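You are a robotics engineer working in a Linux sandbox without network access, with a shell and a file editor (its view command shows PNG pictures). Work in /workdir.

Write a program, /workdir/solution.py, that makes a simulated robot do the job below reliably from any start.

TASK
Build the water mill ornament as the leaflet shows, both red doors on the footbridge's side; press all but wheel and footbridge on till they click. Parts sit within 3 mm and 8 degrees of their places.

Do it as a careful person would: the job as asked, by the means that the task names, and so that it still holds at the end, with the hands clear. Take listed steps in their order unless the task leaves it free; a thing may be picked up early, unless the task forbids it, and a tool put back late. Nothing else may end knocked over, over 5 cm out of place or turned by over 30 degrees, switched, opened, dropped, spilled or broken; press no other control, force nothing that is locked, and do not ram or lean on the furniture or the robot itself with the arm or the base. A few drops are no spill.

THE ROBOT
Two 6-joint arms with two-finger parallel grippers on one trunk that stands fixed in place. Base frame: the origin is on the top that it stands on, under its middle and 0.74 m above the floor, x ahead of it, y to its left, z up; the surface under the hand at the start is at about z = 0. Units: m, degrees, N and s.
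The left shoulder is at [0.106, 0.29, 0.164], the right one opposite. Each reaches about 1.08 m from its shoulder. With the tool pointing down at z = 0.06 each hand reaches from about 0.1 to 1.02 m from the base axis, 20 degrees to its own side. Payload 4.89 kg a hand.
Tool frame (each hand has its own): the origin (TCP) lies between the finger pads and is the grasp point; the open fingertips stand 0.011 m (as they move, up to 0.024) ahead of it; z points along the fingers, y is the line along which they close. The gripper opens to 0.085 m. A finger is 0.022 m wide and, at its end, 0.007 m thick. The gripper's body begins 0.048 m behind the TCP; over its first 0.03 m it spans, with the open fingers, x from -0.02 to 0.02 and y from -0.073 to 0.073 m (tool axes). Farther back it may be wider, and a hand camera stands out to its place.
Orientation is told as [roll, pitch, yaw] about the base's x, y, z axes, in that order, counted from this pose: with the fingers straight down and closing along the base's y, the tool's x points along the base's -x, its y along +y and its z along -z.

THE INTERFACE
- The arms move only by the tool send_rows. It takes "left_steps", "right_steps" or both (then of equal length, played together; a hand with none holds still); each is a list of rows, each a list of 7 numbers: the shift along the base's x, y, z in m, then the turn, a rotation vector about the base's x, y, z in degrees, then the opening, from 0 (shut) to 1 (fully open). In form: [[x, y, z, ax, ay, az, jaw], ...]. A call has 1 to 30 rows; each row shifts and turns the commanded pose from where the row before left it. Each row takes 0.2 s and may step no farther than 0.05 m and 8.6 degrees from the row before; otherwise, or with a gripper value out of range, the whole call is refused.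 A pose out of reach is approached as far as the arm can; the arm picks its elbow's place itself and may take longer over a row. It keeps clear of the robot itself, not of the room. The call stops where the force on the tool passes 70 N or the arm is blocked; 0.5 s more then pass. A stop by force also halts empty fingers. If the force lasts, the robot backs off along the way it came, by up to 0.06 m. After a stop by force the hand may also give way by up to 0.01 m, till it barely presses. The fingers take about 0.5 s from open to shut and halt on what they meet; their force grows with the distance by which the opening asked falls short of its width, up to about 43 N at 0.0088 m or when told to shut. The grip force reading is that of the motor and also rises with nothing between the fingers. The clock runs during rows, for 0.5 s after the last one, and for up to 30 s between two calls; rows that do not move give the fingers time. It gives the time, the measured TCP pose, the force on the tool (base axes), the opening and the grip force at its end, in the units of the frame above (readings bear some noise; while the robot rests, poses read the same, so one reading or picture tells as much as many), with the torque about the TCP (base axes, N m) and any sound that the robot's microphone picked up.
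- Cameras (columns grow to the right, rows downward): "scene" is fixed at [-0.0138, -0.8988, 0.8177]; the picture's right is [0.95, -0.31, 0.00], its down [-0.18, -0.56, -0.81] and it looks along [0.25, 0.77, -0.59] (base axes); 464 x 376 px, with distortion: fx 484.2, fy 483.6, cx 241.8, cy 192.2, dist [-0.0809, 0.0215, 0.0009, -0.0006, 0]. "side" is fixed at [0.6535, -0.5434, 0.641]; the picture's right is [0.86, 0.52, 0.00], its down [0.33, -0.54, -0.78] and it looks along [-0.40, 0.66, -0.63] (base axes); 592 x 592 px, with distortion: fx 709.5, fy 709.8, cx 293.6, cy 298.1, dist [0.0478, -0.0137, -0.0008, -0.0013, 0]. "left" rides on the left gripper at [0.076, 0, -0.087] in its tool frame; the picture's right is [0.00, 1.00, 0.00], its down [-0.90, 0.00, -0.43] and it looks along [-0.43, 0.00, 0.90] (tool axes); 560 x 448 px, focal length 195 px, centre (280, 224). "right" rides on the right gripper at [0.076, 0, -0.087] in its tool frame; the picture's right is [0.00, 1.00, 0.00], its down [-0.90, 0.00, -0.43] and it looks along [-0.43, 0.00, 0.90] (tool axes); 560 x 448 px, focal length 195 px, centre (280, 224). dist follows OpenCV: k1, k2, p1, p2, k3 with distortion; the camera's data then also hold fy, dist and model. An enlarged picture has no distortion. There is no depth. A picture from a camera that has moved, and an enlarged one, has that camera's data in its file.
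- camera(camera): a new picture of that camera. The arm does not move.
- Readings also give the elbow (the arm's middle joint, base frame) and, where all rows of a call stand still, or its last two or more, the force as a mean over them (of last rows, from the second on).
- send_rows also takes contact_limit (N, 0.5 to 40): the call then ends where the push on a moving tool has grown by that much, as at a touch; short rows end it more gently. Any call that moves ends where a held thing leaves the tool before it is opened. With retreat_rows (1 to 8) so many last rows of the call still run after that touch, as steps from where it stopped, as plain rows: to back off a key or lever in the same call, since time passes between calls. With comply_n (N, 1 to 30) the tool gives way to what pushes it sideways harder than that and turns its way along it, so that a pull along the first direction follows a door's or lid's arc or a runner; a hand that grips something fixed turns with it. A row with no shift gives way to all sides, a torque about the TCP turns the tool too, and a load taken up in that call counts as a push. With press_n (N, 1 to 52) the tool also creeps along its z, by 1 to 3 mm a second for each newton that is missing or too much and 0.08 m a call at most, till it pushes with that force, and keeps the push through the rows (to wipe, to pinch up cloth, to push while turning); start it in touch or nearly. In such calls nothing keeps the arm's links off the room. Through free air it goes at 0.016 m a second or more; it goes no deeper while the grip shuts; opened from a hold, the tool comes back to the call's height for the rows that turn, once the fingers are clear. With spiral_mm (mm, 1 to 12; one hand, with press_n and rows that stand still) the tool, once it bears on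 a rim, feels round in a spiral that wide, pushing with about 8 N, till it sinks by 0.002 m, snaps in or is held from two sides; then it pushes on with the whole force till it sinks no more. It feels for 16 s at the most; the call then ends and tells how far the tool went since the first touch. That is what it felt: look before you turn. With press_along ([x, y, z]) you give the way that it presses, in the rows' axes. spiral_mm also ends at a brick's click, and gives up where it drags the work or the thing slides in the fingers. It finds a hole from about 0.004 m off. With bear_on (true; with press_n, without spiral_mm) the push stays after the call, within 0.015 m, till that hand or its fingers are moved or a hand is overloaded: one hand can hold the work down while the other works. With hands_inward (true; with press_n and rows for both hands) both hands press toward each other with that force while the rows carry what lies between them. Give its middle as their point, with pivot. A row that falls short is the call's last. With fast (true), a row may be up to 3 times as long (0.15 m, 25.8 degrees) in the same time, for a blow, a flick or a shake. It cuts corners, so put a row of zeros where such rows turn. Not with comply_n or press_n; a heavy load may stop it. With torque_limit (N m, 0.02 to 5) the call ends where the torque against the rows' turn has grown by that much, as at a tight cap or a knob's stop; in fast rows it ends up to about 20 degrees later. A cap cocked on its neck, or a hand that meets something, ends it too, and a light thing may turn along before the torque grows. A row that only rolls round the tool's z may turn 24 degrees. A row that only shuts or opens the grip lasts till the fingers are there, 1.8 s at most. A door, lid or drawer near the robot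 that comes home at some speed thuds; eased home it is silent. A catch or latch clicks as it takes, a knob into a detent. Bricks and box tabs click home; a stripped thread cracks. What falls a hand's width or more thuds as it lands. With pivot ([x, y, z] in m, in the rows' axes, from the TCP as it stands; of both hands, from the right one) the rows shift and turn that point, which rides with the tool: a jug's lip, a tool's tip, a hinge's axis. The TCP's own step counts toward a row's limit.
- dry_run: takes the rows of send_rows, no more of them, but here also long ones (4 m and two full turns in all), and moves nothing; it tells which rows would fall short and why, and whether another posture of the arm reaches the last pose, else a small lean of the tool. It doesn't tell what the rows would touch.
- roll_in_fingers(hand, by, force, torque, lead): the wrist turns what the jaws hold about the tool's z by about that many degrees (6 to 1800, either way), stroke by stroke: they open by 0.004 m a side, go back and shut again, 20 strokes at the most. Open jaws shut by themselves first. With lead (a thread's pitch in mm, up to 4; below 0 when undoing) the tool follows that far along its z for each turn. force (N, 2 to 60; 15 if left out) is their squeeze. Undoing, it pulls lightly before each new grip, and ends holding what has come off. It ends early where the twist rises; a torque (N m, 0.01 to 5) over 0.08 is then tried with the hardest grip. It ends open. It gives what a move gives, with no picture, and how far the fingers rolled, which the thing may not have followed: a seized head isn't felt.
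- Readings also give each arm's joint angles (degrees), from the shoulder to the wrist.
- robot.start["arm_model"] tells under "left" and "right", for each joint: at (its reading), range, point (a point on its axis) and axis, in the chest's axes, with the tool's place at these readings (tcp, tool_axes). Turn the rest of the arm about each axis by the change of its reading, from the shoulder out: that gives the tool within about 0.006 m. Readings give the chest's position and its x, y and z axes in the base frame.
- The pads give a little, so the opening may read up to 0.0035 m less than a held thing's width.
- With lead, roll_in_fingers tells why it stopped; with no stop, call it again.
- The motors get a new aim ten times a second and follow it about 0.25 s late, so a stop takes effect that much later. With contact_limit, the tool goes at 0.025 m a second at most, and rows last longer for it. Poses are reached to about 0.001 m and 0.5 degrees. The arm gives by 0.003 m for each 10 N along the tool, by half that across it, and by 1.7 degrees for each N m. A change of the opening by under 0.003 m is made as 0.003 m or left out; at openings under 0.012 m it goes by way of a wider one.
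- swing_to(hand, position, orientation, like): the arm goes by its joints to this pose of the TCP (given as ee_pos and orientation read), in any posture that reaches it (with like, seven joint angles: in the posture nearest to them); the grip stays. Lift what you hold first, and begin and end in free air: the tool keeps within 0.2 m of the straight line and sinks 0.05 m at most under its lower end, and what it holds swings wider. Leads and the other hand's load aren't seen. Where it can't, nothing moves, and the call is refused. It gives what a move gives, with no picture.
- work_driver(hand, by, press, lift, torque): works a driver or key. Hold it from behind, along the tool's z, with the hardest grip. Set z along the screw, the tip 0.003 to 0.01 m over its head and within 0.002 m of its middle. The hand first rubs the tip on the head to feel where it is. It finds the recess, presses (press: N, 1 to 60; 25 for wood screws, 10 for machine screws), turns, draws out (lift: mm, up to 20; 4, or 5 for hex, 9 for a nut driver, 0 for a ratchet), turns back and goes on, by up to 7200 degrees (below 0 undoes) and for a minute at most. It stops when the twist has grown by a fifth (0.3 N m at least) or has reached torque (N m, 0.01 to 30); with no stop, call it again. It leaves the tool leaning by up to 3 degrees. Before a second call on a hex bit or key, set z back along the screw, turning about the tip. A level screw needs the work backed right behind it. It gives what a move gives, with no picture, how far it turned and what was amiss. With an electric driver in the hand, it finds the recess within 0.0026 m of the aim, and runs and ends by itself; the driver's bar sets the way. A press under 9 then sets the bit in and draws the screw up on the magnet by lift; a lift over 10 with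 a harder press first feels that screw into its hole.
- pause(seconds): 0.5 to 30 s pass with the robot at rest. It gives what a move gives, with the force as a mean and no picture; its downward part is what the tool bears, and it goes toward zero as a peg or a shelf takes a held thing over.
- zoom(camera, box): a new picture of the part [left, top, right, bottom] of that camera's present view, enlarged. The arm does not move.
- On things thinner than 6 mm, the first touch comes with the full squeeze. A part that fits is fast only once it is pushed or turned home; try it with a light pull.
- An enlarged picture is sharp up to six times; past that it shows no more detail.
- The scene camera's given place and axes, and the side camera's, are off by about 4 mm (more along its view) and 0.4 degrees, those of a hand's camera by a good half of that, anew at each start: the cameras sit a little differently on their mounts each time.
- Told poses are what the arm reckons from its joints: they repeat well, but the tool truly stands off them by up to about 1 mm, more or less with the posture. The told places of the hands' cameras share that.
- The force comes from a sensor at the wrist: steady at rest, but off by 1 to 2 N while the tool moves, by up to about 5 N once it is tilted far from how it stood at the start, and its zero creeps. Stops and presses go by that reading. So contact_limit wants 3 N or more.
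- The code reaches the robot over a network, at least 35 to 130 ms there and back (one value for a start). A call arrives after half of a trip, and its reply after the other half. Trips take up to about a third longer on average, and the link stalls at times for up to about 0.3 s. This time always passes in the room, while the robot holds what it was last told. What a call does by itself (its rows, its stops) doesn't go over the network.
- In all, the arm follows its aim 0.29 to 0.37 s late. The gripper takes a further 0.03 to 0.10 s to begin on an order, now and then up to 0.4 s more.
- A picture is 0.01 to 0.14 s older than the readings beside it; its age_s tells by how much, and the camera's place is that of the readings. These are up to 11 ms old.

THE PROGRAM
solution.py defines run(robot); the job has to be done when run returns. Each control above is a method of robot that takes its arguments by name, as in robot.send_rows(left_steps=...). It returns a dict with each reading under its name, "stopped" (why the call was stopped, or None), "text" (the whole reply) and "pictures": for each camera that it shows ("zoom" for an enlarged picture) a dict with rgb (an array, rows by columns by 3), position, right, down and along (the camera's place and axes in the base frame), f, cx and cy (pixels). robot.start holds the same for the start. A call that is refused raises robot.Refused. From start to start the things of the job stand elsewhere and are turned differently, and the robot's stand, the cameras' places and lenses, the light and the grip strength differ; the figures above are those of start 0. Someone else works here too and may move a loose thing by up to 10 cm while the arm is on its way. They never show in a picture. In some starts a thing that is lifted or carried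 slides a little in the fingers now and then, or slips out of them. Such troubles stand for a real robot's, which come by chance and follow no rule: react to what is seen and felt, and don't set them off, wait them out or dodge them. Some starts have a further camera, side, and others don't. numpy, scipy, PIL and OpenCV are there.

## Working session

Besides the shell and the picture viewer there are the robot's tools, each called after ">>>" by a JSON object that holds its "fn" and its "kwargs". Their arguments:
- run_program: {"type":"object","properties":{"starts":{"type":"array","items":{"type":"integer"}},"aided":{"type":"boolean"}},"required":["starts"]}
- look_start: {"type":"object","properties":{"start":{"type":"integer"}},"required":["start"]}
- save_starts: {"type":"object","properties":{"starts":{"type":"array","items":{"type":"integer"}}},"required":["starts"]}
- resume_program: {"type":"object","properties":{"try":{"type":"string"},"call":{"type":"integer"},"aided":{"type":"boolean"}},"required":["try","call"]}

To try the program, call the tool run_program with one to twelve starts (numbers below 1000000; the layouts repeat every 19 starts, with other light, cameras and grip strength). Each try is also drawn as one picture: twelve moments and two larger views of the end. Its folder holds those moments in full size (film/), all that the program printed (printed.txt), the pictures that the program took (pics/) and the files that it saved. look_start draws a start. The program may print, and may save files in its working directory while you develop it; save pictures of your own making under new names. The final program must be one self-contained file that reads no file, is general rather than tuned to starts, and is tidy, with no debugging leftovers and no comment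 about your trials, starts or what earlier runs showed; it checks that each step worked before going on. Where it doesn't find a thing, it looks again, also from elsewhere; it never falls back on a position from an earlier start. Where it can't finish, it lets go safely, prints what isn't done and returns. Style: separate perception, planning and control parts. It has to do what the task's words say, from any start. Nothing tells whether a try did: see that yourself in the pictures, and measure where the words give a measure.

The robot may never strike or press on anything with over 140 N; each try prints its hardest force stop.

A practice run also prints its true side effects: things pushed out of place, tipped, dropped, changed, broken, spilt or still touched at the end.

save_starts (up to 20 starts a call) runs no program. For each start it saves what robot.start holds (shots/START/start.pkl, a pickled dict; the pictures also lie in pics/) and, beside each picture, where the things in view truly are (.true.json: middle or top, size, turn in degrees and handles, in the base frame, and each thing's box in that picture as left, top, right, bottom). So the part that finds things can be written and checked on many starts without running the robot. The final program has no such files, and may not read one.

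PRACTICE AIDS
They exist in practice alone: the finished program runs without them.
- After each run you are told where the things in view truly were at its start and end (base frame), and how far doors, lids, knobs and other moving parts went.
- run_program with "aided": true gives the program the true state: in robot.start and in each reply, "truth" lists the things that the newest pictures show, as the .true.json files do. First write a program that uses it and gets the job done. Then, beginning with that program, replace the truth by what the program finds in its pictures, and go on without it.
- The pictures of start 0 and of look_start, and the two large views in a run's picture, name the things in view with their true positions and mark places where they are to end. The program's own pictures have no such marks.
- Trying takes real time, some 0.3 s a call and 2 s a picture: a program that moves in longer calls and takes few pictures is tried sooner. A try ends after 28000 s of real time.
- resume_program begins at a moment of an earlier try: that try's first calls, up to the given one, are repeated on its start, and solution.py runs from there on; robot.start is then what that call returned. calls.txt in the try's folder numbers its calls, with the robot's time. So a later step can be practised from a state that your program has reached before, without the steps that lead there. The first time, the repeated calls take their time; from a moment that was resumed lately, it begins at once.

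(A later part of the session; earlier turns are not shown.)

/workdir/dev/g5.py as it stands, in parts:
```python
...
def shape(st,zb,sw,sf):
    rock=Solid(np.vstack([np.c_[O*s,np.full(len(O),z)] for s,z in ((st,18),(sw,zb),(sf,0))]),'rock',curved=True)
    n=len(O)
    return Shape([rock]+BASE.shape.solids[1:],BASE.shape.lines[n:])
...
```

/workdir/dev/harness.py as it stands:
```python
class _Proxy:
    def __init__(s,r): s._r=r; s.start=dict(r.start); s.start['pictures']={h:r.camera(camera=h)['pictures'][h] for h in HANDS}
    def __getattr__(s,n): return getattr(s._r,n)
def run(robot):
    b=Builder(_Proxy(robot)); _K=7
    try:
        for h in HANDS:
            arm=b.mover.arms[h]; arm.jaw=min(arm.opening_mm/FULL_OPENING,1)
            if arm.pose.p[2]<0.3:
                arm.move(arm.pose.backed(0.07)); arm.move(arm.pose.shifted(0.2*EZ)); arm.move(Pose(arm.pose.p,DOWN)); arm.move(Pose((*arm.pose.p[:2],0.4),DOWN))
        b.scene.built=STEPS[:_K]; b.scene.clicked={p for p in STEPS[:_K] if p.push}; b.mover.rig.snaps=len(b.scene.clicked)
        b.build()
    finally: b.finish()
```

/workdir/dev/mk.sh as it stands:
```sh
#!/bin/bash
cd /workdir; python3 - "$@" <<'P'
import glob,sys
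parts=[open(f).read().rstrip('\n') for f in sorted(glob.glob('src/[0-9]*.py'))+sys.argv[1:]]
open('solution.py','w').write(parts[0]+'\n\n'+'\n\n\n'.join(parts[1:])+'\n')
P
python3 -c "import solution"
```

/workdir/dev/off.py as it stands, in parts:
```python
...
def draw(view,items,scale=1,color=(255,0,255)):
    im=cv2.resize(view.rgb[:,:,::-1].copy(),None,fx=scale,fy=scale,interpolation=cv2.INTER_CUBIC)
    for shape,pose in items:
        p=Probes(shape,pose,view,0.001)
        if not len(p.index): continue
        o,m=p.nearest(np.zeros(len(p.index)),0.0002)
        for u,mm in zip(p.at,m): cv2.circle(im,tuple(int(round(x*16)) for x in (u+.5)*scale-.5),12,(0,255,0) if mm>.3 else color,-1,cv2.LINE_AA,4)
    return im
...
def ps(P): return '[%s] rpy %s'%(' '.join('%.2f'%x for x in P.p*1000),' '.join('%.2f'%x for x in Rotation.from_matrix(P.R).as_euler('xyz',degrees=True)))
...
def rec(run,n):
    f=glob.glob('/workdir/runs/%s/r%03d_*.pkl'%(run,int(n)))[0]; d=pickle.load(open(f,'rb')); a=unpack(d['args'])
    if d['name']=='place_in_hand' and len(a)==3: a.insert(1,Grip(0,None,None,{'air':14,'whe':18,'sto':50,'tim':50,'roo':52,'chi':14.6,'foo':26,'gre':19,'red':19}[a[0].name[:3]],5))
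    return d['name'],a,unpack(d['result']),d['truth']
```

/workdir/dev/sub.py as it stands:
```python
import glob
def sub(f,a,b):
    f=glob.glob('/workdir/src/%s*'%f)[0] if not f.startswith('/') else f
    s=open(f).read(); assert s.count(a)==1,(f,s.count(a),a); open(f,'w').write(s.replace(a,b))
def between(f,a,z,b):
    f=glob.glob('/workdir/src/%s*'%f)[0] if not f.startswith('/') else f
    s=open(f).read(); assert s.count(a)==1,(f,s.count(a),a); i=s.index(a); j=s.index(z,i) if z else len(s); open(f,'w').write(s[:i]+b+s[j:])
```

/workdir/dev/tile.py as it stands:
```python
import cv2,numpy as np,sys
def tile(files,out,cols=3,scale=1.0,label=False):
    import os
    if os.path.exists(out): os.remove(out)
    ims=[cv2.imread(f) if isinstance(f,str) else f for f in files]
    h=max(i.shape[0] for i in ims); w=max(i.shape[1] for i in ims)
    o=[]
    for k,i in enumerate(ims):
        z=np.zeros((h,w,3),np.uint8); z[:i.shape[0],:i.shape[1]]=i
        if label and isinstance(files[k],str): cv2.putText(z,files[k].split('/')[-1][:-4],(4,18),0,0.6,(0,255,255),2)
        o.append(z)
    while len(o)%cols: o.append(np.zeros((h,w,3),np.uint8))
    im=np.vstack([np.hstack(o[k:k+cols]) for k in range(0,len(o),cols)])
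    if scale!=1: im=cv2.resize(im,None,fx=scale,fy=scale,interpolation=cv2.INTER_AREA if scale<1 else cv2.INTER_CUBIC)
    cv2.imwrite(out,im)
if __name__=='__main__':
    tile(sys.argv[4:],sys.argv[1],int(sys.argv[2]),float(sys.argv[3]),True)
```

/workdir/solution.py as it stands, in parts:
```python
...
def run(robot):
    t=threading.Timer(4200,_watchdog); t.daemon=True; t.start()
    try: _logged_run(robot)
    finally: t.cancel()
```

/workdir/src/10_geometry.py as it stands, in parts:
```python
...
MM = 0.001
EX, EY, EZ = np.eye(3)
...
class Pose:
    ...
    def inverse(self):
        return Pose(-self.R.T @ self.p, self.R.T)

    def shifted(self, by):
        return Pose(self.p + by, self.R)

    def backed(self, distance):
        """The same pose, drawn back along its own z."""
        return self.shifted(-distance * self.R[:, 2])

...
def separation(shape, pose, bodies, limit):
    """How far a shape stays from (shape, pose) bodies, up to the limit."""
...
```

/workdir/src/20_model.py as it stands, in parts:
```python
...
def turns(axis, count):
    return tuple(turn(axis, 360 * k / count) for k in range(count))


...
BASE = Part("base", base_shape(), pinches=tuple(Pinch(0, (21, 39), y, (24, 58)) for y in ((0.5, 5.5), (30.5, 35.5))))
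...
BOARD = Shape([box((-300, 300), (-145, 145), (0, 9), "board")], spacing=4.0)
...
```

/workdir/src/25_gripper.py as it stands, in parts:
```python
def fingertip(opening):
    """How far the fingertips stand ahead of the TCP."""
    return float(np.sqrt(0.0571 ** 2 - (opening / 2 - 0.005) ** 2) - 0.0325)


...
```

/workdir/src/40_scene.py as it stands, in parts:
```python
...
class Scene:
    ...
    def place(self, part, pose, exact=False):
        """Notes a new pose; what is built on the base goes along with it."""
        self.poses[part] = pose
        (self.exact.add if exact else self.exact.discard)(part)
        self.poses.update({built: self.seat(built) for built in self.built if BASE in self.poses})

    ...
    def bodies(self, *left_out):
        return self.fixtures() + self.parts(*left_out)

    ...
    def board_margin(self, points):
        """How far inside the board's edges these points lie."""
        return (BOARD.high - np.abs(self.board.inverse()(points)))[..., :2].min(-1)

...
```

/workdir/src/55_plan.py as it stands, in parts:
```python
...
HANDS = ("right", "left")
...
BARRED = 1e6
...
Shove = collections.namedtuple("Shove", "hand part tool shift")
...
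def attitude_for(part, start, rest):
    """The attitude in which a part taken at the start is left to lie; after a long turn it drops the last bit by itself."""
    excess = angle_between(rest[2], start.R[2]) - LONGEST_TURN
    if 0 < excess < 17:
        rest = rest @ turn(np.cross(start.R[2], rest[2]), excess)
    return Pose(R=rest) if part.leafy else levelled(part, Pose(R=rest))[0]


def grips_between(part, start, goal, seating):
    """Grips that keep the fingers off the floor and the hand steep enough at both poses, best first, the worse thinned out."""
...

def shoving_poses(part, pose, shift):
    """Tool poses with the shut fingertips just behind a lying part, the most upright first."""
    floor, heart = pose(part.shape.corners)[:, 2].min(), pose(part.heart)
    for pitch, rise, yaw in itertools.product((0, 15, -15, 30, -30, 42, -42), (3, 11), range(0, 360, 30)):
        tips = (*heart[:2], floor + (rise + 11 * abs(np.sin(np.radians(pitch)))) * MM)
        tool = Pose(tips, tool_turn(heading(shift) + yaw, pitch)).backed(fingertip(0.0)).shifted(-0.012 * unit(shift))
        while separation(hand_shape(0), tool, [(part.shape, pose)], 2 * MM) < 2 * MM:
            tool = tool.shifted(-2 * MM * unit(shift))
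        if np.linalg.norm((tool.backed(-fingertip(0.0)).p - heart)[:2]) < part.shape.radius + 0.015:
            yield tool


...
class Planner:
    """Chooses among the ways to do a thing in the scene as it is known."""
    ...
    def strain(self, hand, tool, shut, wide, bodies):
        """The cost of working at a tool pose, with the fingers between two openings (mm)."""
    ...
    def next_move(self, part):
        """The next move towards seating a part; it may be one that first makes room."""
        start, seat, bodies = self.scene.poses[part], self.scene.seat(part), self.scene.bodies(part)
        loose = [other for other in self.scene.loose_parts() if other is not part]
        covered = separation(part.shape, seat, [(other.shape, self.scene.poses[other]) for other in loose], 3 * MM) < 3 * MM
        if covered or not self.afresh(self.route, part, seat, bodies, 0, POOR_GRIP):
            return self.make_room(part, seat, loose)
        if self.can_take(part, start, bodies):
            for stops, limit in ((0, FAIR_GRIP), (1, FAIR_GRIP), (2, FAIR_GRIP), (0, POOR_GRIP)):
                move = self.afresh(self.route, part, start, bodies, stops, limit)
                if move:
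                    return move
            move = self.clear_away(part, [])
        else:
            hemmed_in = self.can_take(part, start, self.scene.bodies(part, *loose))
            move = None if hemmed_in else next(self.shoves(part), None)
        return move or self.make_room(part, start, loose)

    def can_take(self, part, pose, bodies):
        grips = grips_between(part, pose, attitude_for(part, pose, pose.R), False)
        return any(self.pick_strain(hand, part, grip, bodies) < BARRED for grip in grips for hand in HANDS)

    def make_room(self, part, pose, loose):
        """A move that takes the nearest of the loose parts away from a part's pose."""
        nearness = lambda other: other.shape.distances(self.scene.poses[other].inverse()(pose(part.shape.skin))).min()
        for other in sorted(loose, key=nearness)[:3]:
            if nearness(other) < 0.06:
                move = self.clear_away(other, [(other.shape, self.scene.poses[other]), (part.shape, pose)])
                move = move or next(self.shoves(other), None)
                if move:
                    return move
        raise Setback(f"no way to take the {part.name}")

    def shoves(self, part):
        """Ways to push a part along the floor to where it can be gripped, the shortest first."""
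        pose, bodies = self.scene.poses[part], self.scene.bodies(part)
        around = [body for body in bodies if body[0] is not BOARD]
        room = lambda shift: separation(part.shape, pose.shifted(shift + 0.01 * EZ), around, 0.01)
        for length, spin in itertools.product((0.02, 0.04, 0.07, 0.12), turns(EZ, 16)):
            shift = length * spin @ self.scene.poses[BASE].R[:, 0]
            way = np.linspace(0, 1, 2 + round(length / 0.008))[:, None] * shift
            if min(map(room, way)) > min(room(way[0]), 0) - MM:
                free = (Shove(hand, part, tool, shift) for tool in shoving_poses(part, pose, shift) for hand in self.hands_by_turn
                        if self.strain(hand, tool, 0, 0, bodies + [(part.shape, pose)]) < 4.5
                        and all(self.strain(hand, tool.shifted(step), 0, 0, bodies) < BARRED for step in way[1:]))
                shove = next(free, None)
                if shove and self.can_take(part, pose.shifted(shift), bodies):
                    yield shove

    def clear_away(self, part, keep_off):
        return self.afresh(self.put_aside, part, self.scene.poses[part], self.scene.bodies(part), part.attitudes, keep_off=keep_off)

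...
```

>>> {"fn": "resume_program", "kwargs": {"try": "040_start117", "call": 833, "aided": true}}

```text
start 117: the program ran to its end; ended at 2787 s after 234 calls; force stops 0; side effects: none; picture: runs/042_start117/film.png
truly, at the start (base frame, m): ornament rock base middle [0.202, -0.015, 0.038], turned -4.0 degrees; mill wheel middle [0.24, -0.253, 0.047], turned -90.0 degrees; footbridge middle [0.38, -0.268, 0.019], turned -154.0 degrees; air stone middle [0.351, -0.154, 0.016], turned 93.0 degrees; stone mill storey middle [0.167, 0.148, 0.032], turned -69.0 degrees; timbered mill storey middle [0.348, 0.139, 0.029], turned 60.0 degrees; mill roof middle [0.386, 0.044, 0.03], turned 8.0 degrees; chimney pot middle [0.431, 0.15, 0.016], turned -178.0 degrees; green plastic plant middle [0.455, 0.041, 0.012], turned 124.0 degrees; red plastic plant middle [0.391, -0.091, 0.015], turned 12.0 degrees; water mill leaflet middle [0.588, -0.085, 0.133], turned -90.0 degrees; orange towel middle [0.389, 0.419, 0.022], its own corners [[0.479, 0.431, 0.003], [0.396, 0.52, 0.003], [0.304, 0.53, 0.022], [0.308, 0.291, 0.005]], 30% lying open; blue project board middle [0.31, -0.053, 0.005], turned -90.0 degrees
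truly, at the end (base frame, m): ornament rock base middle [0.211, -0.033, 0.038], turned -74.0 degrees; mill wheel middle [0.239, -0.058, 0.061], turned -74.0 degrees; footbridge middle [0.181, -0.078, 0.037], turned -74.0 degrees; air stone middle [0.254, -0.097, 0.038], turned 47.0 degrees; stone mill storey middle [0.221, 0.002, 0.05], turned -74.0 degrees; timbered mill storey middle [0.221, 0.002, 0.087], turned -75.0 degrees; mill roof middle [0.221, 0.002, 0.122], turned -74.0 degrees; chimney pot middle [0.217, 0.017, 0.147], turned 85.0 degrees; green plastic plant middle [0.264, 0.039, 0.026], turned 83.0 degrees; red plastic plant middle [0.39, 0.13, 0.048], turned 170.0 degrees
Setback: no way to take the green plant.
Setback: no way to take the green plant.
Setback: no way to take the green plant.
Setback: no way to take the green plant.
Setback: no way to take the green plant.
Setback: no way to take the green plant.
Setback: no way to take the green plant.
Setback: no way to take the green plant.
Setback: no way to take the green plant.
Setback: no way to take the green plant.
Not done: green plant, red plant.
```

```bash
cd /workdir; grep -v "revise  \|trim\|feel False" runs/042_start117/log.txt | cut -c1-200 | head -70
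```

```text
15/2036 #1 revise base:[214.6 -37.0 8.8|1.0 -0.8 -74.0] T-err[ 5.1 -1.9 -0.2] tilt0 yaw-74.0 0.7s
28/2071 #2 mount_from_base d[1.6 0.1 -1.7|-0.4 -0.3 -0.0] [213.5 -33.9 9.0|0.0 -0.2 -74.1] True 1.0s
28/2071 #3 revise wheel rest:[239.6 -250.2 8.3|4.5 1.9 -0.3] T-err[ 0.4  1.1 -0.7] tilt0 yaw-90.0 green plant:[256.4 55.5 8.8|-5.3 -3.1 172.5] T-err[23.6  2.7 14.6] tilt99 yaw102.0 red plant:[384.4 -5
32/2079 #4 identify green plant n2 [197.0 40.9 38.7|97.9 7.4 100.7] sure=True d[-59.4 -14.5 29.9|-84.9 69.4 -53.9] sh0.40 ag0.89 T-err[ 1.  -1.1  0.3] tilt99 yaw102.0 5.9s
32/2079    plan 44.1s
32/2079 SHOVE green plant right [179.9 46.0 56.4|-180.0 -30.0 -104.1] [38.46 10.98  0.  ]
33/2111    shut 0.0 33.9 F [-1.3 -0.3  0.7]
36/2122 #5 pinpoint green plant d[0.1 -0.2 0.0|-0.0 0.0 1.1] sh0.42 ag0.90 T-err[ 1.  -0.6  0.3] tilt99 yaw102.0 0.1s
47/2144 #7 revise green plant:[225.9 50.0 41.8|102.6 -9.2 71.2] T-err[-1.4  0.5  7.5] tilt115 yaw83.0 1.0s
53/2154 #8 identify green plant n2 [229.7 47.8 42.2|114.2 14.3 80.6] sure=True d[3.8 -2.2 0.4|-19.9 17.0 8.7] sh0.37 ag0.85 T-err[ 0.3 -0.4  0.6] tilt115 yaw83.0 1.5s
53/2154    plan 109.7s
59/2196 #9 identify red plant n2 [383.2 -52.7 20.7|97.9 5.5 10.3] sure=True d[-1.2 -1.0 -0.2|-1.9 14.6 0.9] sh0.29 ag0.83 T-err[-0.9  0.3  0.3] tilt97 yaw12.0 1.3s
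59/2196    plan 122.9s
59/2196 MOVE red plant right cost 8.0 lean 45/52 w19 gap5.0 tip [ 0.13 -1.31 10.51] to [390.9 128.6 9.0|0.0 0.0 180.0]
67/2245 #10 pinpoint red plant d[0.3 -0.4 -0.0|-0.0 -0.0 0.8] sh0.41 ag0.78 T-err[-0.   0.1  0.3] tilt97 yaw12.0 0.0s
71/2254    shut 0.0184 42.5 F [ 0.2 -0.6  2.8]
82/2279    feel True off [-0.13  0.15  3.8 ] F [ 0.1 -1.4  3.2] 0.001
94/2306 #11 identify green plant n2 [229.8 47.6 42.7|115.6 14.0 81.9] sure=True d[0.0 -0.2 0.5|0.5 1.3 0.9] sh0.50 ag0.88 T-err[0.1 0.1 0.3] tilt115 yaw83.0 2.4s
94/2306 SETBACK no way to take the green plant @ make_room < next_move < g < <lambda> < make_move
103/2349 #14 identify base n2 [213.7 -34.1 9.0|0.0 0.0 -73.9] sure=True d[0.3 -0.3 -0.0|0.0 -0.0 0.2] sh0.37 ag0.61 T-err[ 4.8  0.8 -0. ] tilt0 yaw-74.0 1.2s
109/2359 #15 identify green plant n2 [229.7 48.0 42.9|114.9 14.3 80.6] sure=True d[-0.1 0.4 0.2|-0.4 -0.6 -1.1] sh0.42 ag0.86 T-err[ 0.  -0.3  0.8] tilt115 yaw83.0 1.6s
109/2359 SETBACK no way to take the green plant @ make_room < next_move < g < <lambda> < make_move
118/2398 #18 identify base n2 [213.4 -33.8 9.0|0.0 0.0 -74.0] sure=True d[-0.4 0.4 -0.0|0.0 0.0 -0.1] sh0.36 ag0.62 T-err[ 4.4  1.2 -0. ] tilt0 yaw-74.0 1.3s
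124/2408 #19 identify green plant n2 [230.0 47.8 42.5|114.9 14.7 81.0] sure=True d[0.3 -0.3 -0.4|-0.4 0.0 0.4] sh0.43 ag0.86 T-err[ 0.4 -0.4  0.5] tilt115 yaw83.0 1.3s
124/2408 SETBACK no way to take the green plant @ make_room < next_move < g < <lambda> < make_move
133/2447 #22 identify base n2 [213.7 -33.7 9.0|0.0 0.0 -73.9] sure=True d[0.3 0.0 -0.0|0.0 -0.0 0.1] sh0.39 ag0.61 T-err[ 4.8  1.2 -0. ] tilt0 yaw-74.0 1.2s
139/2457 #23 identify green plant n2 [229.8 47.8 42.7|114.8 14.5 80.6] sure=True d[-0.2 0.1 0.2|0.2 -0.1 -0.4] sh0.41 ag0.86 T-err[ 0.1 -0.5  0.7] tilt115 yaw83.0 1.2s
139/2457 SETBACK no way to take the green plant @ make_room < next_move < g < <lambda> < make_move
148/2496 #26 identify base n2 [213.6 -34.0 9.0|0.0 0.1 -74.0] sure=True d[-0.1 -0.3 0.0|0.1 -0.0 -0.1] sh0.27 ag0.62 T-err[4.7 0.8 0. ] tilt0 yaw-74.0 1.2s
154/2506 #27 identify green plant n2 [229.8 47.9 42.9|114.8 14.0 80.4] sure=True d[0.1 0.0 0.2|0.4 -0.1 -0.2] sh0.41 ag0.85 T-err[ 0.2 -0.5  0.9] tilt115 yaw83.0 1.6s
154/2506 SETBACK no way to take the green plant @ make_room < next_move < g < <lambda> < make_move
164/2546 #30 identify base n2 [213.5 -33.8 9.0|0.0 0.1 -74.0] sure=True d[-0.1 0.2 0.0|0.1 -0.0 0.0] sh0.34 ag0.61 T-err[4.6 1.  0. ] tilt0 yaw-74.0 1.3s
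170/2556 #31 identify green plant n2 [229.8 47.8 42.8|115.2 13.7 81.3] sure=True d[-0.1 -0.1 -0.1|0.4 0.3 0.8] sh0.49 ag0.88 T-err[0.1 0.  0.5] tilt115 yaw83.0 1.8s
170/2556 SETBACK no way to take the green plant @ make_room < next_move < g < <lambda> < make_move
180/2596 #34 identify base n2 [213.6 -33.8 9.0|0.0 0.0 -74.1] sure=True d[0.2 0.1 0.0|0.0 -0.0 -0.1] sh0.36 ag0.61 T-err[4.7 1.1 0. ] tilt0 yaw-74.0 1.3s
186/2606 #35 identify green plant n2 [229.8 47.8 42.5|114.8 14.4 80.6] sure=True d[0.1 0.0 -0.2|-0.7 -0.3 -0.6] sh0.40 ag0.85 T-err[ 0.2 -0.5  0.6] tilt115 yaw83.0 1.3s
186/2606 SETBACK no way to take the green plant @ make_room < next_move < g < <lambda> < make_move
195/2645 #38 identify base n2 [213.6 -33.7 9.0|0.0 0.0 -74.1] sure=True d[-0.1 0.2 0.0|0.0 -0.0 0.0] sh0.30 ag0.63 T-err[4.6 1.2 0. ] tilt0 yaw-74.0 1.7s
201/2656 #39 identify green plant n2 [229.8 47.7 42.9|115.0 13.6 80.8] sure=True d[-0.0 -0.1 0.4|0.8 0.1 0.2] sh0.46 ag0.87 T-err[ 0.2 -0.3  0.7] tilt115 yaw83.0 1.9s
201/2656 SETBACK no way to take the green plant @ make_room < next_move < g < <lambda> < make_move
210/2694 #42 identify base n2 [213.6 -33.8 9.0|0.0 0.1 -74.0] sure=True d[0.1 -0.1 0.0|0.1 0.0 0.0] sh0.35 ag0.61 T-err[4.7 1.1 0. ] tilt0 yaw-74.0 1.1s
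216/2704 #43 identify green plant n2 [229.9 47.8 42.8|114.6 14.1 80.1] sure=True d[0.1 0.1 -0.1|-0.6 -0.3 -0.7] sh0.39 ag0.84 T-err[ 0.3 -0.7  1. ] tilt115 yaw83.0 1.3s
216/2704 SETBACK no way to take the green plant @ make_room < next_move < g < <lambda> < make_move
225/2743 #46 identify base n2 [213.8 -33.8 9.0|0.1 0.0 -74.1] sure=True d[0.2 -0.0 -0.0|0.1 -0.0 -0.1] sh0.35 ag0.60 T-err[ 4.9  1.1 -0. ] tilt0 yaw-74.0 1.2s
231/2753 #47 identify green plant n2 [229.9 47.9 42.7|115.0 14.9 81.2] sure=True d[-0.0 0.1 -0.1|-0.6 0.5 1.0] sh0.43 ag0.86 T-err[ 0.3 -0.2  0.7] tilt115 yaw83.0 1.3s
231/2753 SETBACK no way to take the green plant @ make_room < next_move < g < <lambda> < make_move
232/2787 END cpu 1391
```

```bash
cd /workdir/dev; cat > q23.py <<'E'
from off import *
import time
name,(part,views,scene),r,t=rec('042_start117',15)
pose=r[0]; scene.place(part,pose,True); pl=Planner(scene); bodies=scene.bodies(part)
B=scene.poses[BASE].inverse(); print(ps(B@pose), (B@pose)(part.heart)*1000, pose(part.shape.corners)[:,2].min())
cv2.imwrite('/tmp/a.png',np.hstack([draw(v,[(part.shape,pose)]) for v in views]))
t0=time.time(); g=grips_between(part, pose, attitude_for(part, pose, pose.R), False); print(len(g), pl.can_take(part,pose,bodies), time.time()-t0)
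around=[b for b in bodies if b[0] is not BOARD]
room = lambda shift: separation(part.shape, pose.shifted(shift + 0.01 * EZ), around, 0.01)
for length,spin in itertools.product((0.02,0.04),turns(EZ,16)):
    shift = length * spin @ scene.poses[BASE].R[:, 0]
    way = np.linspace(0, 1, 2 + round(length / 0.008))[:, None] * shift
    ok=min(map(room, way)) > min(room(way[0]), 0) - MM
    if not ok: continue
    t0=time.time(); tools=list(shoving_poses(part,pose,shift)); t1=time.time()
    c=[pl.strain(h,tool,0,0,bodies+[(part.shape,pose)]) for tool in tools for h in HANDS]
    print(np.round(B.R@shift*1000),len(tools),'%.1f'%min(c),'%.1f %.1f'%(t1-t0,time.time()-t1))
E
OMP_NUM_THREADS=1 timeout 400 python3 q23.py
```

```text
[-74.50 38.15 33.89] rpy 114.93 14.32 154.47 [-70.1379  45.1118  30.2141] 0.009734069819307224
1252 False 11.039780855178833
[14. 14.  0.] 162 1000000.0 1.2 1.1
[ 8. 18.  0.] 162 1000000.0 1.2 1.2
[ 0. 20.  0.] 162 1000000.0 1.2 1.4
[-8. 18.  0.] 162 1000000.0 1.4 1.8
[-14.  14.   0.] 162 1000000.0 1.1 1.3
[-18.   8.   0.] 162 1000000.0 1.1 1.5
[-20.   0.   0.] 164 1000000.0 1.3 1.3
[-18.  -8.   0.] 148 1000000.0 2.6 1.7
[-14. -14.   0.] 28 0.0 4.2 0.7
[28. 28.  0.] 162 1000000.0 1.5 1.3
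[15. 37.  0.] 162 1000000.0 1.5 1.7
[ 0. 40.  0.] 162 1000000.0 1.7 1.8
[-15.  37.   0.] 162 1000000.0 1.8 2.1
[-28.  28.   0.] 162 1000000.0 1.8 2.2
[-37.  15.   0.] 162 1000000.0 1.6 2.1
[-40.   0.   0.] 164 1000000.0 2.0 2.0
[-37. -15.   0.] 148 1000000.0 3.3 1.8
```

View /tmp/a.png

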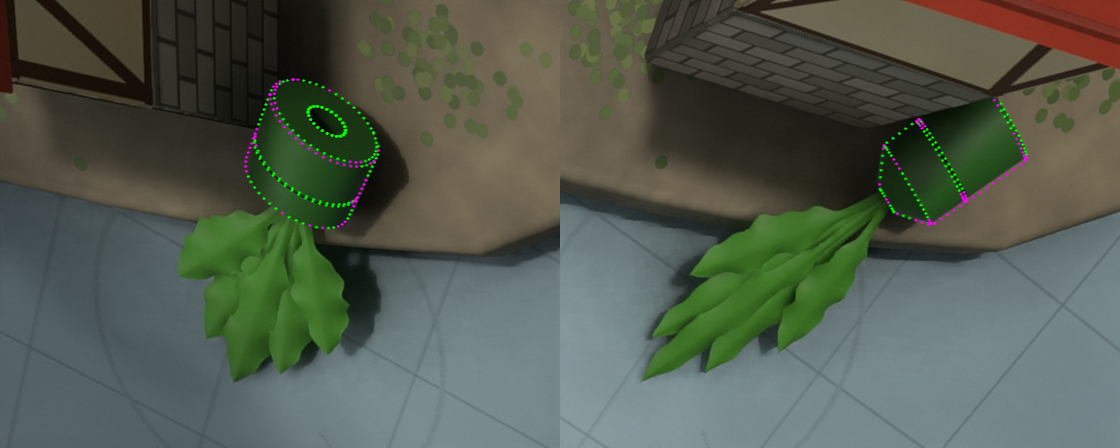

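```bash
cd /workdir/dev; cat > e45.py <<'E'
from sub import *
sub('55','''def shoving_poses(part, pose, shift):''','''def shoving_poses(part, pose, floor, shift):''')
sub('55','''    floor, heart = pose(part.shape.corners)[:, 2].min(), pose(part.heart)
''','''    heart, floor = pose(part.heart), max(floor, pose(part.shape.corners)[:, 2].min())
''')
between('55','    def shoves(self, part):','    def clear_away(self','''    def shove(self, part):
        """The shortest push that brings a part to where it can be gripped, or else the one that leaves it most room."""
        pose, bodies, options = self.scene.poses[part], self.scene.bodies(part), []
        around, floor = [body for body in bodies if body[0] is not BOARD], self.scene.floor(part, pose(part.heart))
        room = lambda shift: separation(part.shape, pose.shifted(shift + 0.01 * EZ), around, 0.04)
        for length, spin in itertools.product((0.03, 0.055, 0.09), turns(EZ, 16)):
            shift = length * spin @ self.scene.poses[BASE].R[:, 0]
            way = np.linspace(0, 1, 2 + round(length / 0.008))[:, None] * shift
            if min(map(room, way)) > min(room(way[0]), 0) - MM and self.scene.board_margin(pose.p + shift) > -0.05:
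                free = (Shove(hand, part, tool, shift) for tool in shoving_poses(part, pose, floor, shift) for hand in self.hands_by_turn
                        if self.strain(hand, tool, 0, 0, bodies + [(part.shape, pose)]) < 4.5
                        and all(self.strain(hand, tool.shifted(step), 0, 0, bodies) < BARRED for step in way[1:]))
                for shove in itertools.islice(free, 1):
                    if self.can_take(part, pose.shifted(0.7 * shift), bodies, skip=5):
                        return shove
                    options.append((room(shift), shove))
        return max(options, key=first)[1] if options else None

''')
sub('55',"move = None if hemmed_in else next(self.shoves(part), None)","move = None if hemmed_in else self.shove(part)")
sub('55',"move = move or next(self.shoves(other), None)","move = move or self.shove(other)")
sub('55','''    def can_take(self, part, pose, bodies):
        grips = grips_between(part, pose, attitude_for(part, pose, pose.R), False)
''','''    def can_take(self, part, pose, bodies, skip=1):
        grips = grips_between(part, pose, attitude_for(part, pose, pose.R), False)[::skip]
''')
E
python3 e45.py; cat > q23.py <<'E'
from off import *
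import time
for run,n in (('042_start117',15),('042_start117',4)):
    name,(part,views,scene),r,t=rec(run,n)
    pose=r[0]; scene.place(part,pose,True); pl=Planner(scene); t0=time.time()
    B=scene.poses[BASE].inverse()
    m=pl.next_move(part); print(type(m).__name__,m.hand,ps(B@m.tool.backed(-fingertip(0))),B.R@m.shift,'%.1f'%(time.time()-t0))
E
OMP_NUM_THREADS=1 timeout 400 python3 q23.py; cd ..; bash dev/mk.sh dev/harness.py dev/log.py; rm -f log.txt
```

```text
Shove right [-92.77 22.48 26.50] rpy 180.00 -30.00 -75.00 [0.0212 0.0212 0.    ] 22.1
Shove right [-75.44 -16.35 26.50] rpy 180.00 -30.00 -30.00 [0.    0.055 0.   ] 32.0
```

```bash
cd /workdir; sed -i 's/threading.Timer(4200/threading.Timer(900/' solution.py
```

```text
(no output)
```

>>> {"fn": "resume_program", "kwargs": {"try": "040_start117", "call": 833, "aided": true}}

```text
start 117: the program crashed; ended at 2775 s after 282 calls; force stops 0; side effects: none; picture: runs/043_start117/film.png
truly, at the start (base frame, m): ornament rock base middle [0.202, -0.015, 0.038], turned -4.0 degrees; mill wheel middle [0.24, -0.253, 0.047], turned -90.0 degrees; footbridge middle [0.38, -0.268, 0.019], turned -154.0 degrees; air stone middle [0.351, -0.154, 0.016], turned 93.0 degrees; stone mill storey middle [0.167, 0.148, 0.032], turned -69.0 degrees; timbered mill storey middle [0.348, 0.139, 0.029], turned 60.0 degrees; mill roof middle [0.386, 0.044, 0.03], turned 8.0 degrees; chimney pot middle [0.431, 0.15, 0.016], turned -178.0 degrees; green plastic plant middle [0.455, 0.041, 0.012], turned 124.0 degrees; red plastic plant middle [0.391, -0.091, 0.015], turned 12.0 degrees; water mill leaflet middle [0.588, -0.085, 0.133], turned -90.0 degrees; orange towel middle [0.389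, 0.419, 0.022], its own corners [[0.479, 0.431, 0.003], [0.396, 0.52, 0.003], [0.304, 0.53, 0.022], [0.308, 0.291, 0.005]], 30% lying open; blue project board middle [0.31, -0.053, 0.005], turned -90.0 degrees
truly, at the end (base frame, m): ornament rock base middle [0.211, -0.033, 0.038], turned -74.0 degrees; mill wheel middle [0.239, -0.058, 0.061], turned -74.0 degrees; footbridge middle [0.181, -0.078, 0.037], turned -74.0 degrees; air stone middle [0.254, -0.097, 0.038], turned 47.0 degrees; stone mill storey middle [0.222, 0.002, 0.05], turned -74.0 degrees; timbered mill storey middle [0.222, 0.002, 0.087], turned -75.0 degrees; mill roof middle [0.222, 0.002, 0.122], turned -74.0 degrees; chimney pot middle [0.217, 0.017, 0.147], turned 85.0 degrees; green plastic plant middle [0.187, 0.066, 0.067], turned 104.0 degrees; red plastic plant middle [0.391, -0.091, 0.015], turned 12.0 degrees; blue project board middle [0.31, -0.053, 0.005], turned -90.0 degrees; wooden wheel rest middle [0.24, -0.253, 0.031], turned -90.0 degrees; water mill leaflet middle [0.588, -0.085, 0.133], turned -90.0 degrees

Could not clear the hand: the right hand did not get there: it fell short.
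Not done: green plant, red plant.
Traceback (most recent call last):
  File "solution.py", line 2511, in run
    try: _logged_run(robot)
         ~~~~~~~~~~~^^^^^^^
  File "solution.py", line 2502, in run
    try: _run(robot)
         ~~~~^^^^^^^
  File "solution.py", line 2422, in run
    b.build()
    ~~~~~~~^^
  File "solution.py", line 2308, in build
    if self.take_step():
       ~~~~~~~~~~~~~~^^
  File "solution.py", line 2327, in take_step
    self.build_in(self.left_to_do[0])
    ~~~~~~~~~~~~~^^^^^^^^^^^^^^^^^^^^
  File "solution.py", line 2349, in build_in
    if not self.is_seated(part):
           ~~~~~~~~~~~~~~^^^^^^
  File "solution.py", line 2378, in is_seated
    self.eyes.inspect(part)
    ~~~~~~~~~~~~~~~~~^^^^^^
  File "solution.py", line 2049, in inspect
    if self.go_to_see(part, bearing):
       ~~~~~~~~~~~~~~^^^^^^^^^^^^^^^
  File "solution.py", line 2023, in go_to_see
    self.mover.travel(tool)
    ~~~~~~~~~~~~~~~~~^^^^^^
  File "solution.py", line 1932, in travel
    self.arm.move(path[0], *path, step=0.02 if self.load else 0.04)
    ~~~~~~~~~~~~~^^^^^^^^^^^^^^^^^^^^^^^^^^^^^^^^^^^^^^^^^^^^^^^^^^
  File "solution.py", line 1851, in move
    stopped = self.follow(goals, step, 7.5)
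  File "solution.py", line 1847, in follow
    return self.play(steps + [STILL], **options)
           ~~~~~~~~~^^^^^^^^^^^^^^^^^^^^^^^^^^^^
  File "solution.py", line 1837, in play
    stopped = self.rig.call("send_rows", **{f"{self.hand}_steps": rows[start:start + 30]}, **options)["stopped"]
              ~~~~~~~~~~~~~^^^^^^^^^^^^^^^^^^^^^^^^^^^^^^^^^^^^^^^^^^^^^^^^^^^^^^^^^^^^^^^^^^^^^^^^^^
  File "solution.py", line 2475, in g
    t0=time.process_time(); r=f(self,*a,**k); self._dt=time.process_time()-t0
                              ~^^^^^^^^^^^^^
  File "solution.py", line 1806, in call
    reply = getattr(self.robot, control)(**arguments)
RuntimeError
```

```bash
cd /workdir; grep -v "revise  \|trim\|feel False" runs/043_start117/log.txt | cut -c1-200 | head -90
```

```text
16/2037 #1 revise base:[213.6 -37.3 9.6|-2.2 -1.0 -74.3] T-err[ 5.6 -1.6  0.5] tilt0 yaw-74.0 0.5s
29/2073 #2 mount_from_base d[2.3 0.3 -1.1|-0.4 -0.5 0.0] [213.5 -33.8 9.0|-0.0 -0.1 -73.9] True 1.3s
29/2073 #3 revise wheel rest:[242.3 -252.5 9.0|1.2 0.1 -89.8] T-err[ 1.9  0.4 -0. ] tilt0 yaw-90.0 green plant:[258.4 56.1 9.3|-5.8 -3.0 174.9] T-err[25.5  3.  15.1] tilt99 yaw102.0 red plant:[384.9 -
33/2082 #4 identify green plant n2 [203.7 42.1 38.7|97.9 9.4 100.8] sure=True d[-54.7 -14.0 29.4|-88.3 67.3 -57.0] sh0.06 ag0.71 T-err[ 7.7 -0.   0.3] tilt99 yaw102.0 5.5s
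33/2082    plan 33.4s
33/2082 SHOVE green plant right [186.6 47.1 56.6|180.0 -30.0 -103.9] [52.86 15.21  0.  ]
34/2114    shut 0.0 33.8 F [-0.9 -0.8  1. ]
37/2125 #5 pinpoint green plant None  T[0.234, 0.049, 0.033] 0.1s
37/2125 SETBACK the green plant is no longer where it was @ pinpoint < approach < shove < carry_out < g
42/2130 #7 revise green plant:[255.3 43.0 71.4|-172.2 11.1 -40.9] T-err[19.5  2.6  0.4] tilt99 yaw102.0 10.8s
47/2149 #8 identify base n2 [213.5 -33.3 9.0|0.0 0.1 -74.0] sure=True d[0.0 0.4 -0.0|0.1 0.0 -0.1] sh0.27 ag0.58 T-err[ 4.6  1.6 -0. ] tilt0 yaw-74.0 1.8s
53/2159 #9 identify green plant n2 [197.1 41.2 38.7|97.8 1.5 99.6] sure=True d[-58.1 -1.8 -32.7|-95.2 -64.7 112.5] sh0.39 ag0.87 T-err[ 1.2 -1.   0.4] tilt99 yaw102.0 5.2s
53/2159    plan 28.9s
53/2159 SHOVE green plant right [180.0 46.2 56.6|180.0 30.0 76.0] [52.87 15.16  0.  ]
54/2191    shut 0.0 33.9 F [-1.  -1.3  0.7]
58/2205 #10 pinpoint green plant d[-0.1 -0.1 0.0|-0.0 0.0 2.2] sh0.42 ag0.86 T-err[0.7 0.3 0.4] tilt99 yaw102.0 0.1s
69/2228 #12 revise green plant:[241.7 50.6 33.8|23.3 -78.1 119.4] T-err[ 1.3 -4.3 15.7] tilt114 yaw83.0 1.1s
73/2237 #13 identify green plant n2 [240.5 48.7 41.4|120.0 35.2 78.1] sure=True d[-1.2 -1.9 7.6|-93.2 85.9 18.0] sh0.48 ag0.83 T-err[ 0.3 -0.9 -0.8] tilt114 yaw83.0 5.9s
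73/2237    plan 23.3s
93/2306 #15 mount_from_base d[-0.9 -0.5 0.2|-0.1 -0.1 -0.1] [213.4 -34.2 9.0|0.0 -0.1 -73.9] True 1.3s
93/2306    plan 21.6s
93/2306 SHOVE green plant left [229.7 61.7 56.3|180.0 15.0 61.1] [ 26.25 -14.52   0.05]
94/2331    shut 0.0 34.0 F [1.1 0.  0.4]
97/2338 #17 pinpoint green plant d[-0.8 -0.9 0.0|0.0 0.0 0.4] sh0.46 ag0.85 T-err[-0.4 -1.6 -0.8] tilt114 yaw83.0 0.1s
110/2362 #19 revise green plant:[268.2 48.8 19.8|95.4 -8.2 38.4] T-err[ 1.1 -0.   1.3] tilt97 yaw41.0 1.0s
116/2374 #20 identify green plant n2 [268.1 48.4 20.7|97.8 6.5 38.5] sure=True d[-0.1 -0.4 0.8|-7.2 13.0 0.1] sh0.32 ag0.84 T-err[ 0.1 -0.9  0.3] tilt97 yaw41.0 1.6s
116/2374    plan 13.6s
116/2374 SHOVE green plant left [267.5 58.8 46.6|180.0 -30.0 158.6] [ 18.7  -23.46   0.05]
117/2391    shut 0.0 33.9 F [ 1.  -0.3 -0.1]
121/2401 #21 pinpoint green plant d[-0.4 0.1 -0.0|-0.0 -0.0 1.1] sh0.39 ag0.86 T-err[ 0.3 -0.3  0.3] tilt97 yaw41.0 0.1s
130/2418    feel True off [-4.4   6.16 -0.15] F [1.9 1.  1.3] 0.003
136/2425 #23 revise green plant:[282.3 36.1 17.6|93.2 -3.4 29.4] T-err[1.  0.5 0.4] tilt98 yaw31.0 0.9s
142/2437 #24 identify green plant n2 [281.7 35.6 20.6|97.9 6.4 29.2] sure=True d[-0.6 -0.5 3.1|-0.8 10.8 -0.4] sh0.32 ag0.83 T-err[-0.5 -0.2  0.3] tilt98 yaw31.0 2.0s
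142/2437    plan 18.5s
142/2437 SHOVE green plant left [272.1 53.9 38.4|-180.0 -15.0 -111.4] [ 18.7  -23.46   0.05]
143/2459    shut 0.0 33.2 F [ 1.3 -0.7  0. ]
146/2469 #25 pinpoint green plant d[-0.2 -0.3 0.0|0.0 0.0 1.3] sh0.58 ag0.91 T-err[ 0.1 -0.1  0.3] tilt98 yaw31.0 0.1s
157/2489 #27 revise green plant:[294.7 16.3 16.1|89.4 -7.3 28.5] T-err[1.7 0.2 1.5] tilt98 yaw31.0 0.9s
163/2500 #28 identify green plant n2 [293.1 15.0 20.7|97.9 3.4 28.7] sure=True d[-1.5 -1.3 4.6|2.3 13.4 0.5] sh0.35 ag0.83 T-err[-0.2 -0.8  0.3] tilt98 yaw31.0 2.0s
163/2500    plan 6.6s
164/2514    plan 3.8s
164/2514 MOVE green plant right cost 8.8 lean 45/52 w19 gap2.5 tip [ 0.08 -1.32 10.51] to [391.3 47.7 9.0|0.0 0.0 180.0]
169/2532 #29 pinpoint green plant d[0.6 -0.7 -0.0|-0.0 -0.0 0.9] sh0.37 ag0.78 T-err[ 1.  -1.2  0.3] tilt98 yaw31.0 0.1s
173/2541    shut 0.0187 41.9 F [-0.2 -1.   1.9]
185/2572    feel True off [0.39 0.13 4.39] F [ 0.7 -1.4  2.9] 0.001
194/2590 #30 identify green plant n2 [391.8 47.4 9.0|0.0 -0.0 -175.9] sure=True d[0.5 -0.3 0.0|-0.0 0.0 4.1] sh0.36 ag0.61 T-err[ 0.3 -0.6  0. ] tilt0 yaw176.0 1.6s
194/2590    plan 3.4s
194/2590 MOVE green plant right cost 5.3 lean 7/8 w19 gap5.0 tip [ 0.32 -0.   11.41] to [187.1 64.4 26.8|-0.0 0.1 114.6]
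199/2606 #31 pinpoint green plant d[-0.4 0.2 -0.0|0.0 -0.0 0.0] sh0.41 ag0.60 T-err[-0.1 -0.4  0. ] tilt0 yaw176.0 0.1s
204/2617    shut 0.0187 41.8 F [ 0.  -1.4  2.1]
209/2629 #32 pinpoint base d[0.7 -0.5 0.0|0.0 0.0 0.1] sh0.27 ag0.50 T-err[5.2 0.2 0. ] tilt0 yaw-74.0 0.2s
216/2639    feel True off [-0.13 -0.03 11.71] F [ 0.1 -0.6  1.3] 0.001
225/2653    press (5, 6, 6, 7, 7, 9, 12, 16)  n8 d[0.3 -1.2 0.0|0.3 0.1 -0.0] F [-0.6 -1.1  3.1]
225/2653 SETBACK the green plant does not go onto its seat @ insert < carry_out < g < make_move < build_in
232/2669    feel True off [-0.12  0.01  2.81] F [ 0.1 -0.3  1.6] 0.001
246/2689 #35 identify base n2 [213.9 -33.4 9.0|-0.0 0.0 -74.1] sure=True d[-0.2 1.3 -0.0|0.0 0.0 -0.2] sh0.35 ag0.66 T-err[ 5.   1.5 -0. ] tilt0 yaw-74.0 3.0s
250/2699 #36 identify green plant n2 [392.0 48.4 9.0|-0.0 -0.0 -174.7] sure=True d[0.7 0.7 0.0|0.0 0.0 1.3] sh0.33 ag0.66 T-err[0.5 0.4 0. ] tilt0 yaw175.0 5.6s
250/2699    plan 6.4s
250/2699 MOVE green plant right cost 7.0 lean 0/0 w19 gap5.0 tip [-4.  -0.  11.5] to [187.8 65.2 27.0|0.0 0.0 114.4]
255/2722 #37 pinpoint green plant d[0.1 -0.3 -0.0|0.0 0.0 -0.0] sh0.47 ag0.70 T-err[0.6 0.  0. ] tilt0 yaw175.0 0.0s
260/2732    shut 0.0187 41.6 F [-0.1 -1.   1.8]
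265/2744 #38 pinpoint base d[-0.3 -0.0 -0.0|0.0 -0.0 0.3] sh0.24 ag0.54 T-err[ 4.7  1.4 -0. ] tilt0 yaw-74.0 0.1s
272/2756    feel True off [ 0.03 -0.17  4.01] F [-0.6 -0.8  1.5] 0.001
279/2772 WATCHDOG nap < _answer < call < call < g < play < follow < move < travel < go_to_see
280/2775 SETBACK the right hand did not get there: it fell short @ move < travel < finish < run < run
280/2775 END cpu 233
```

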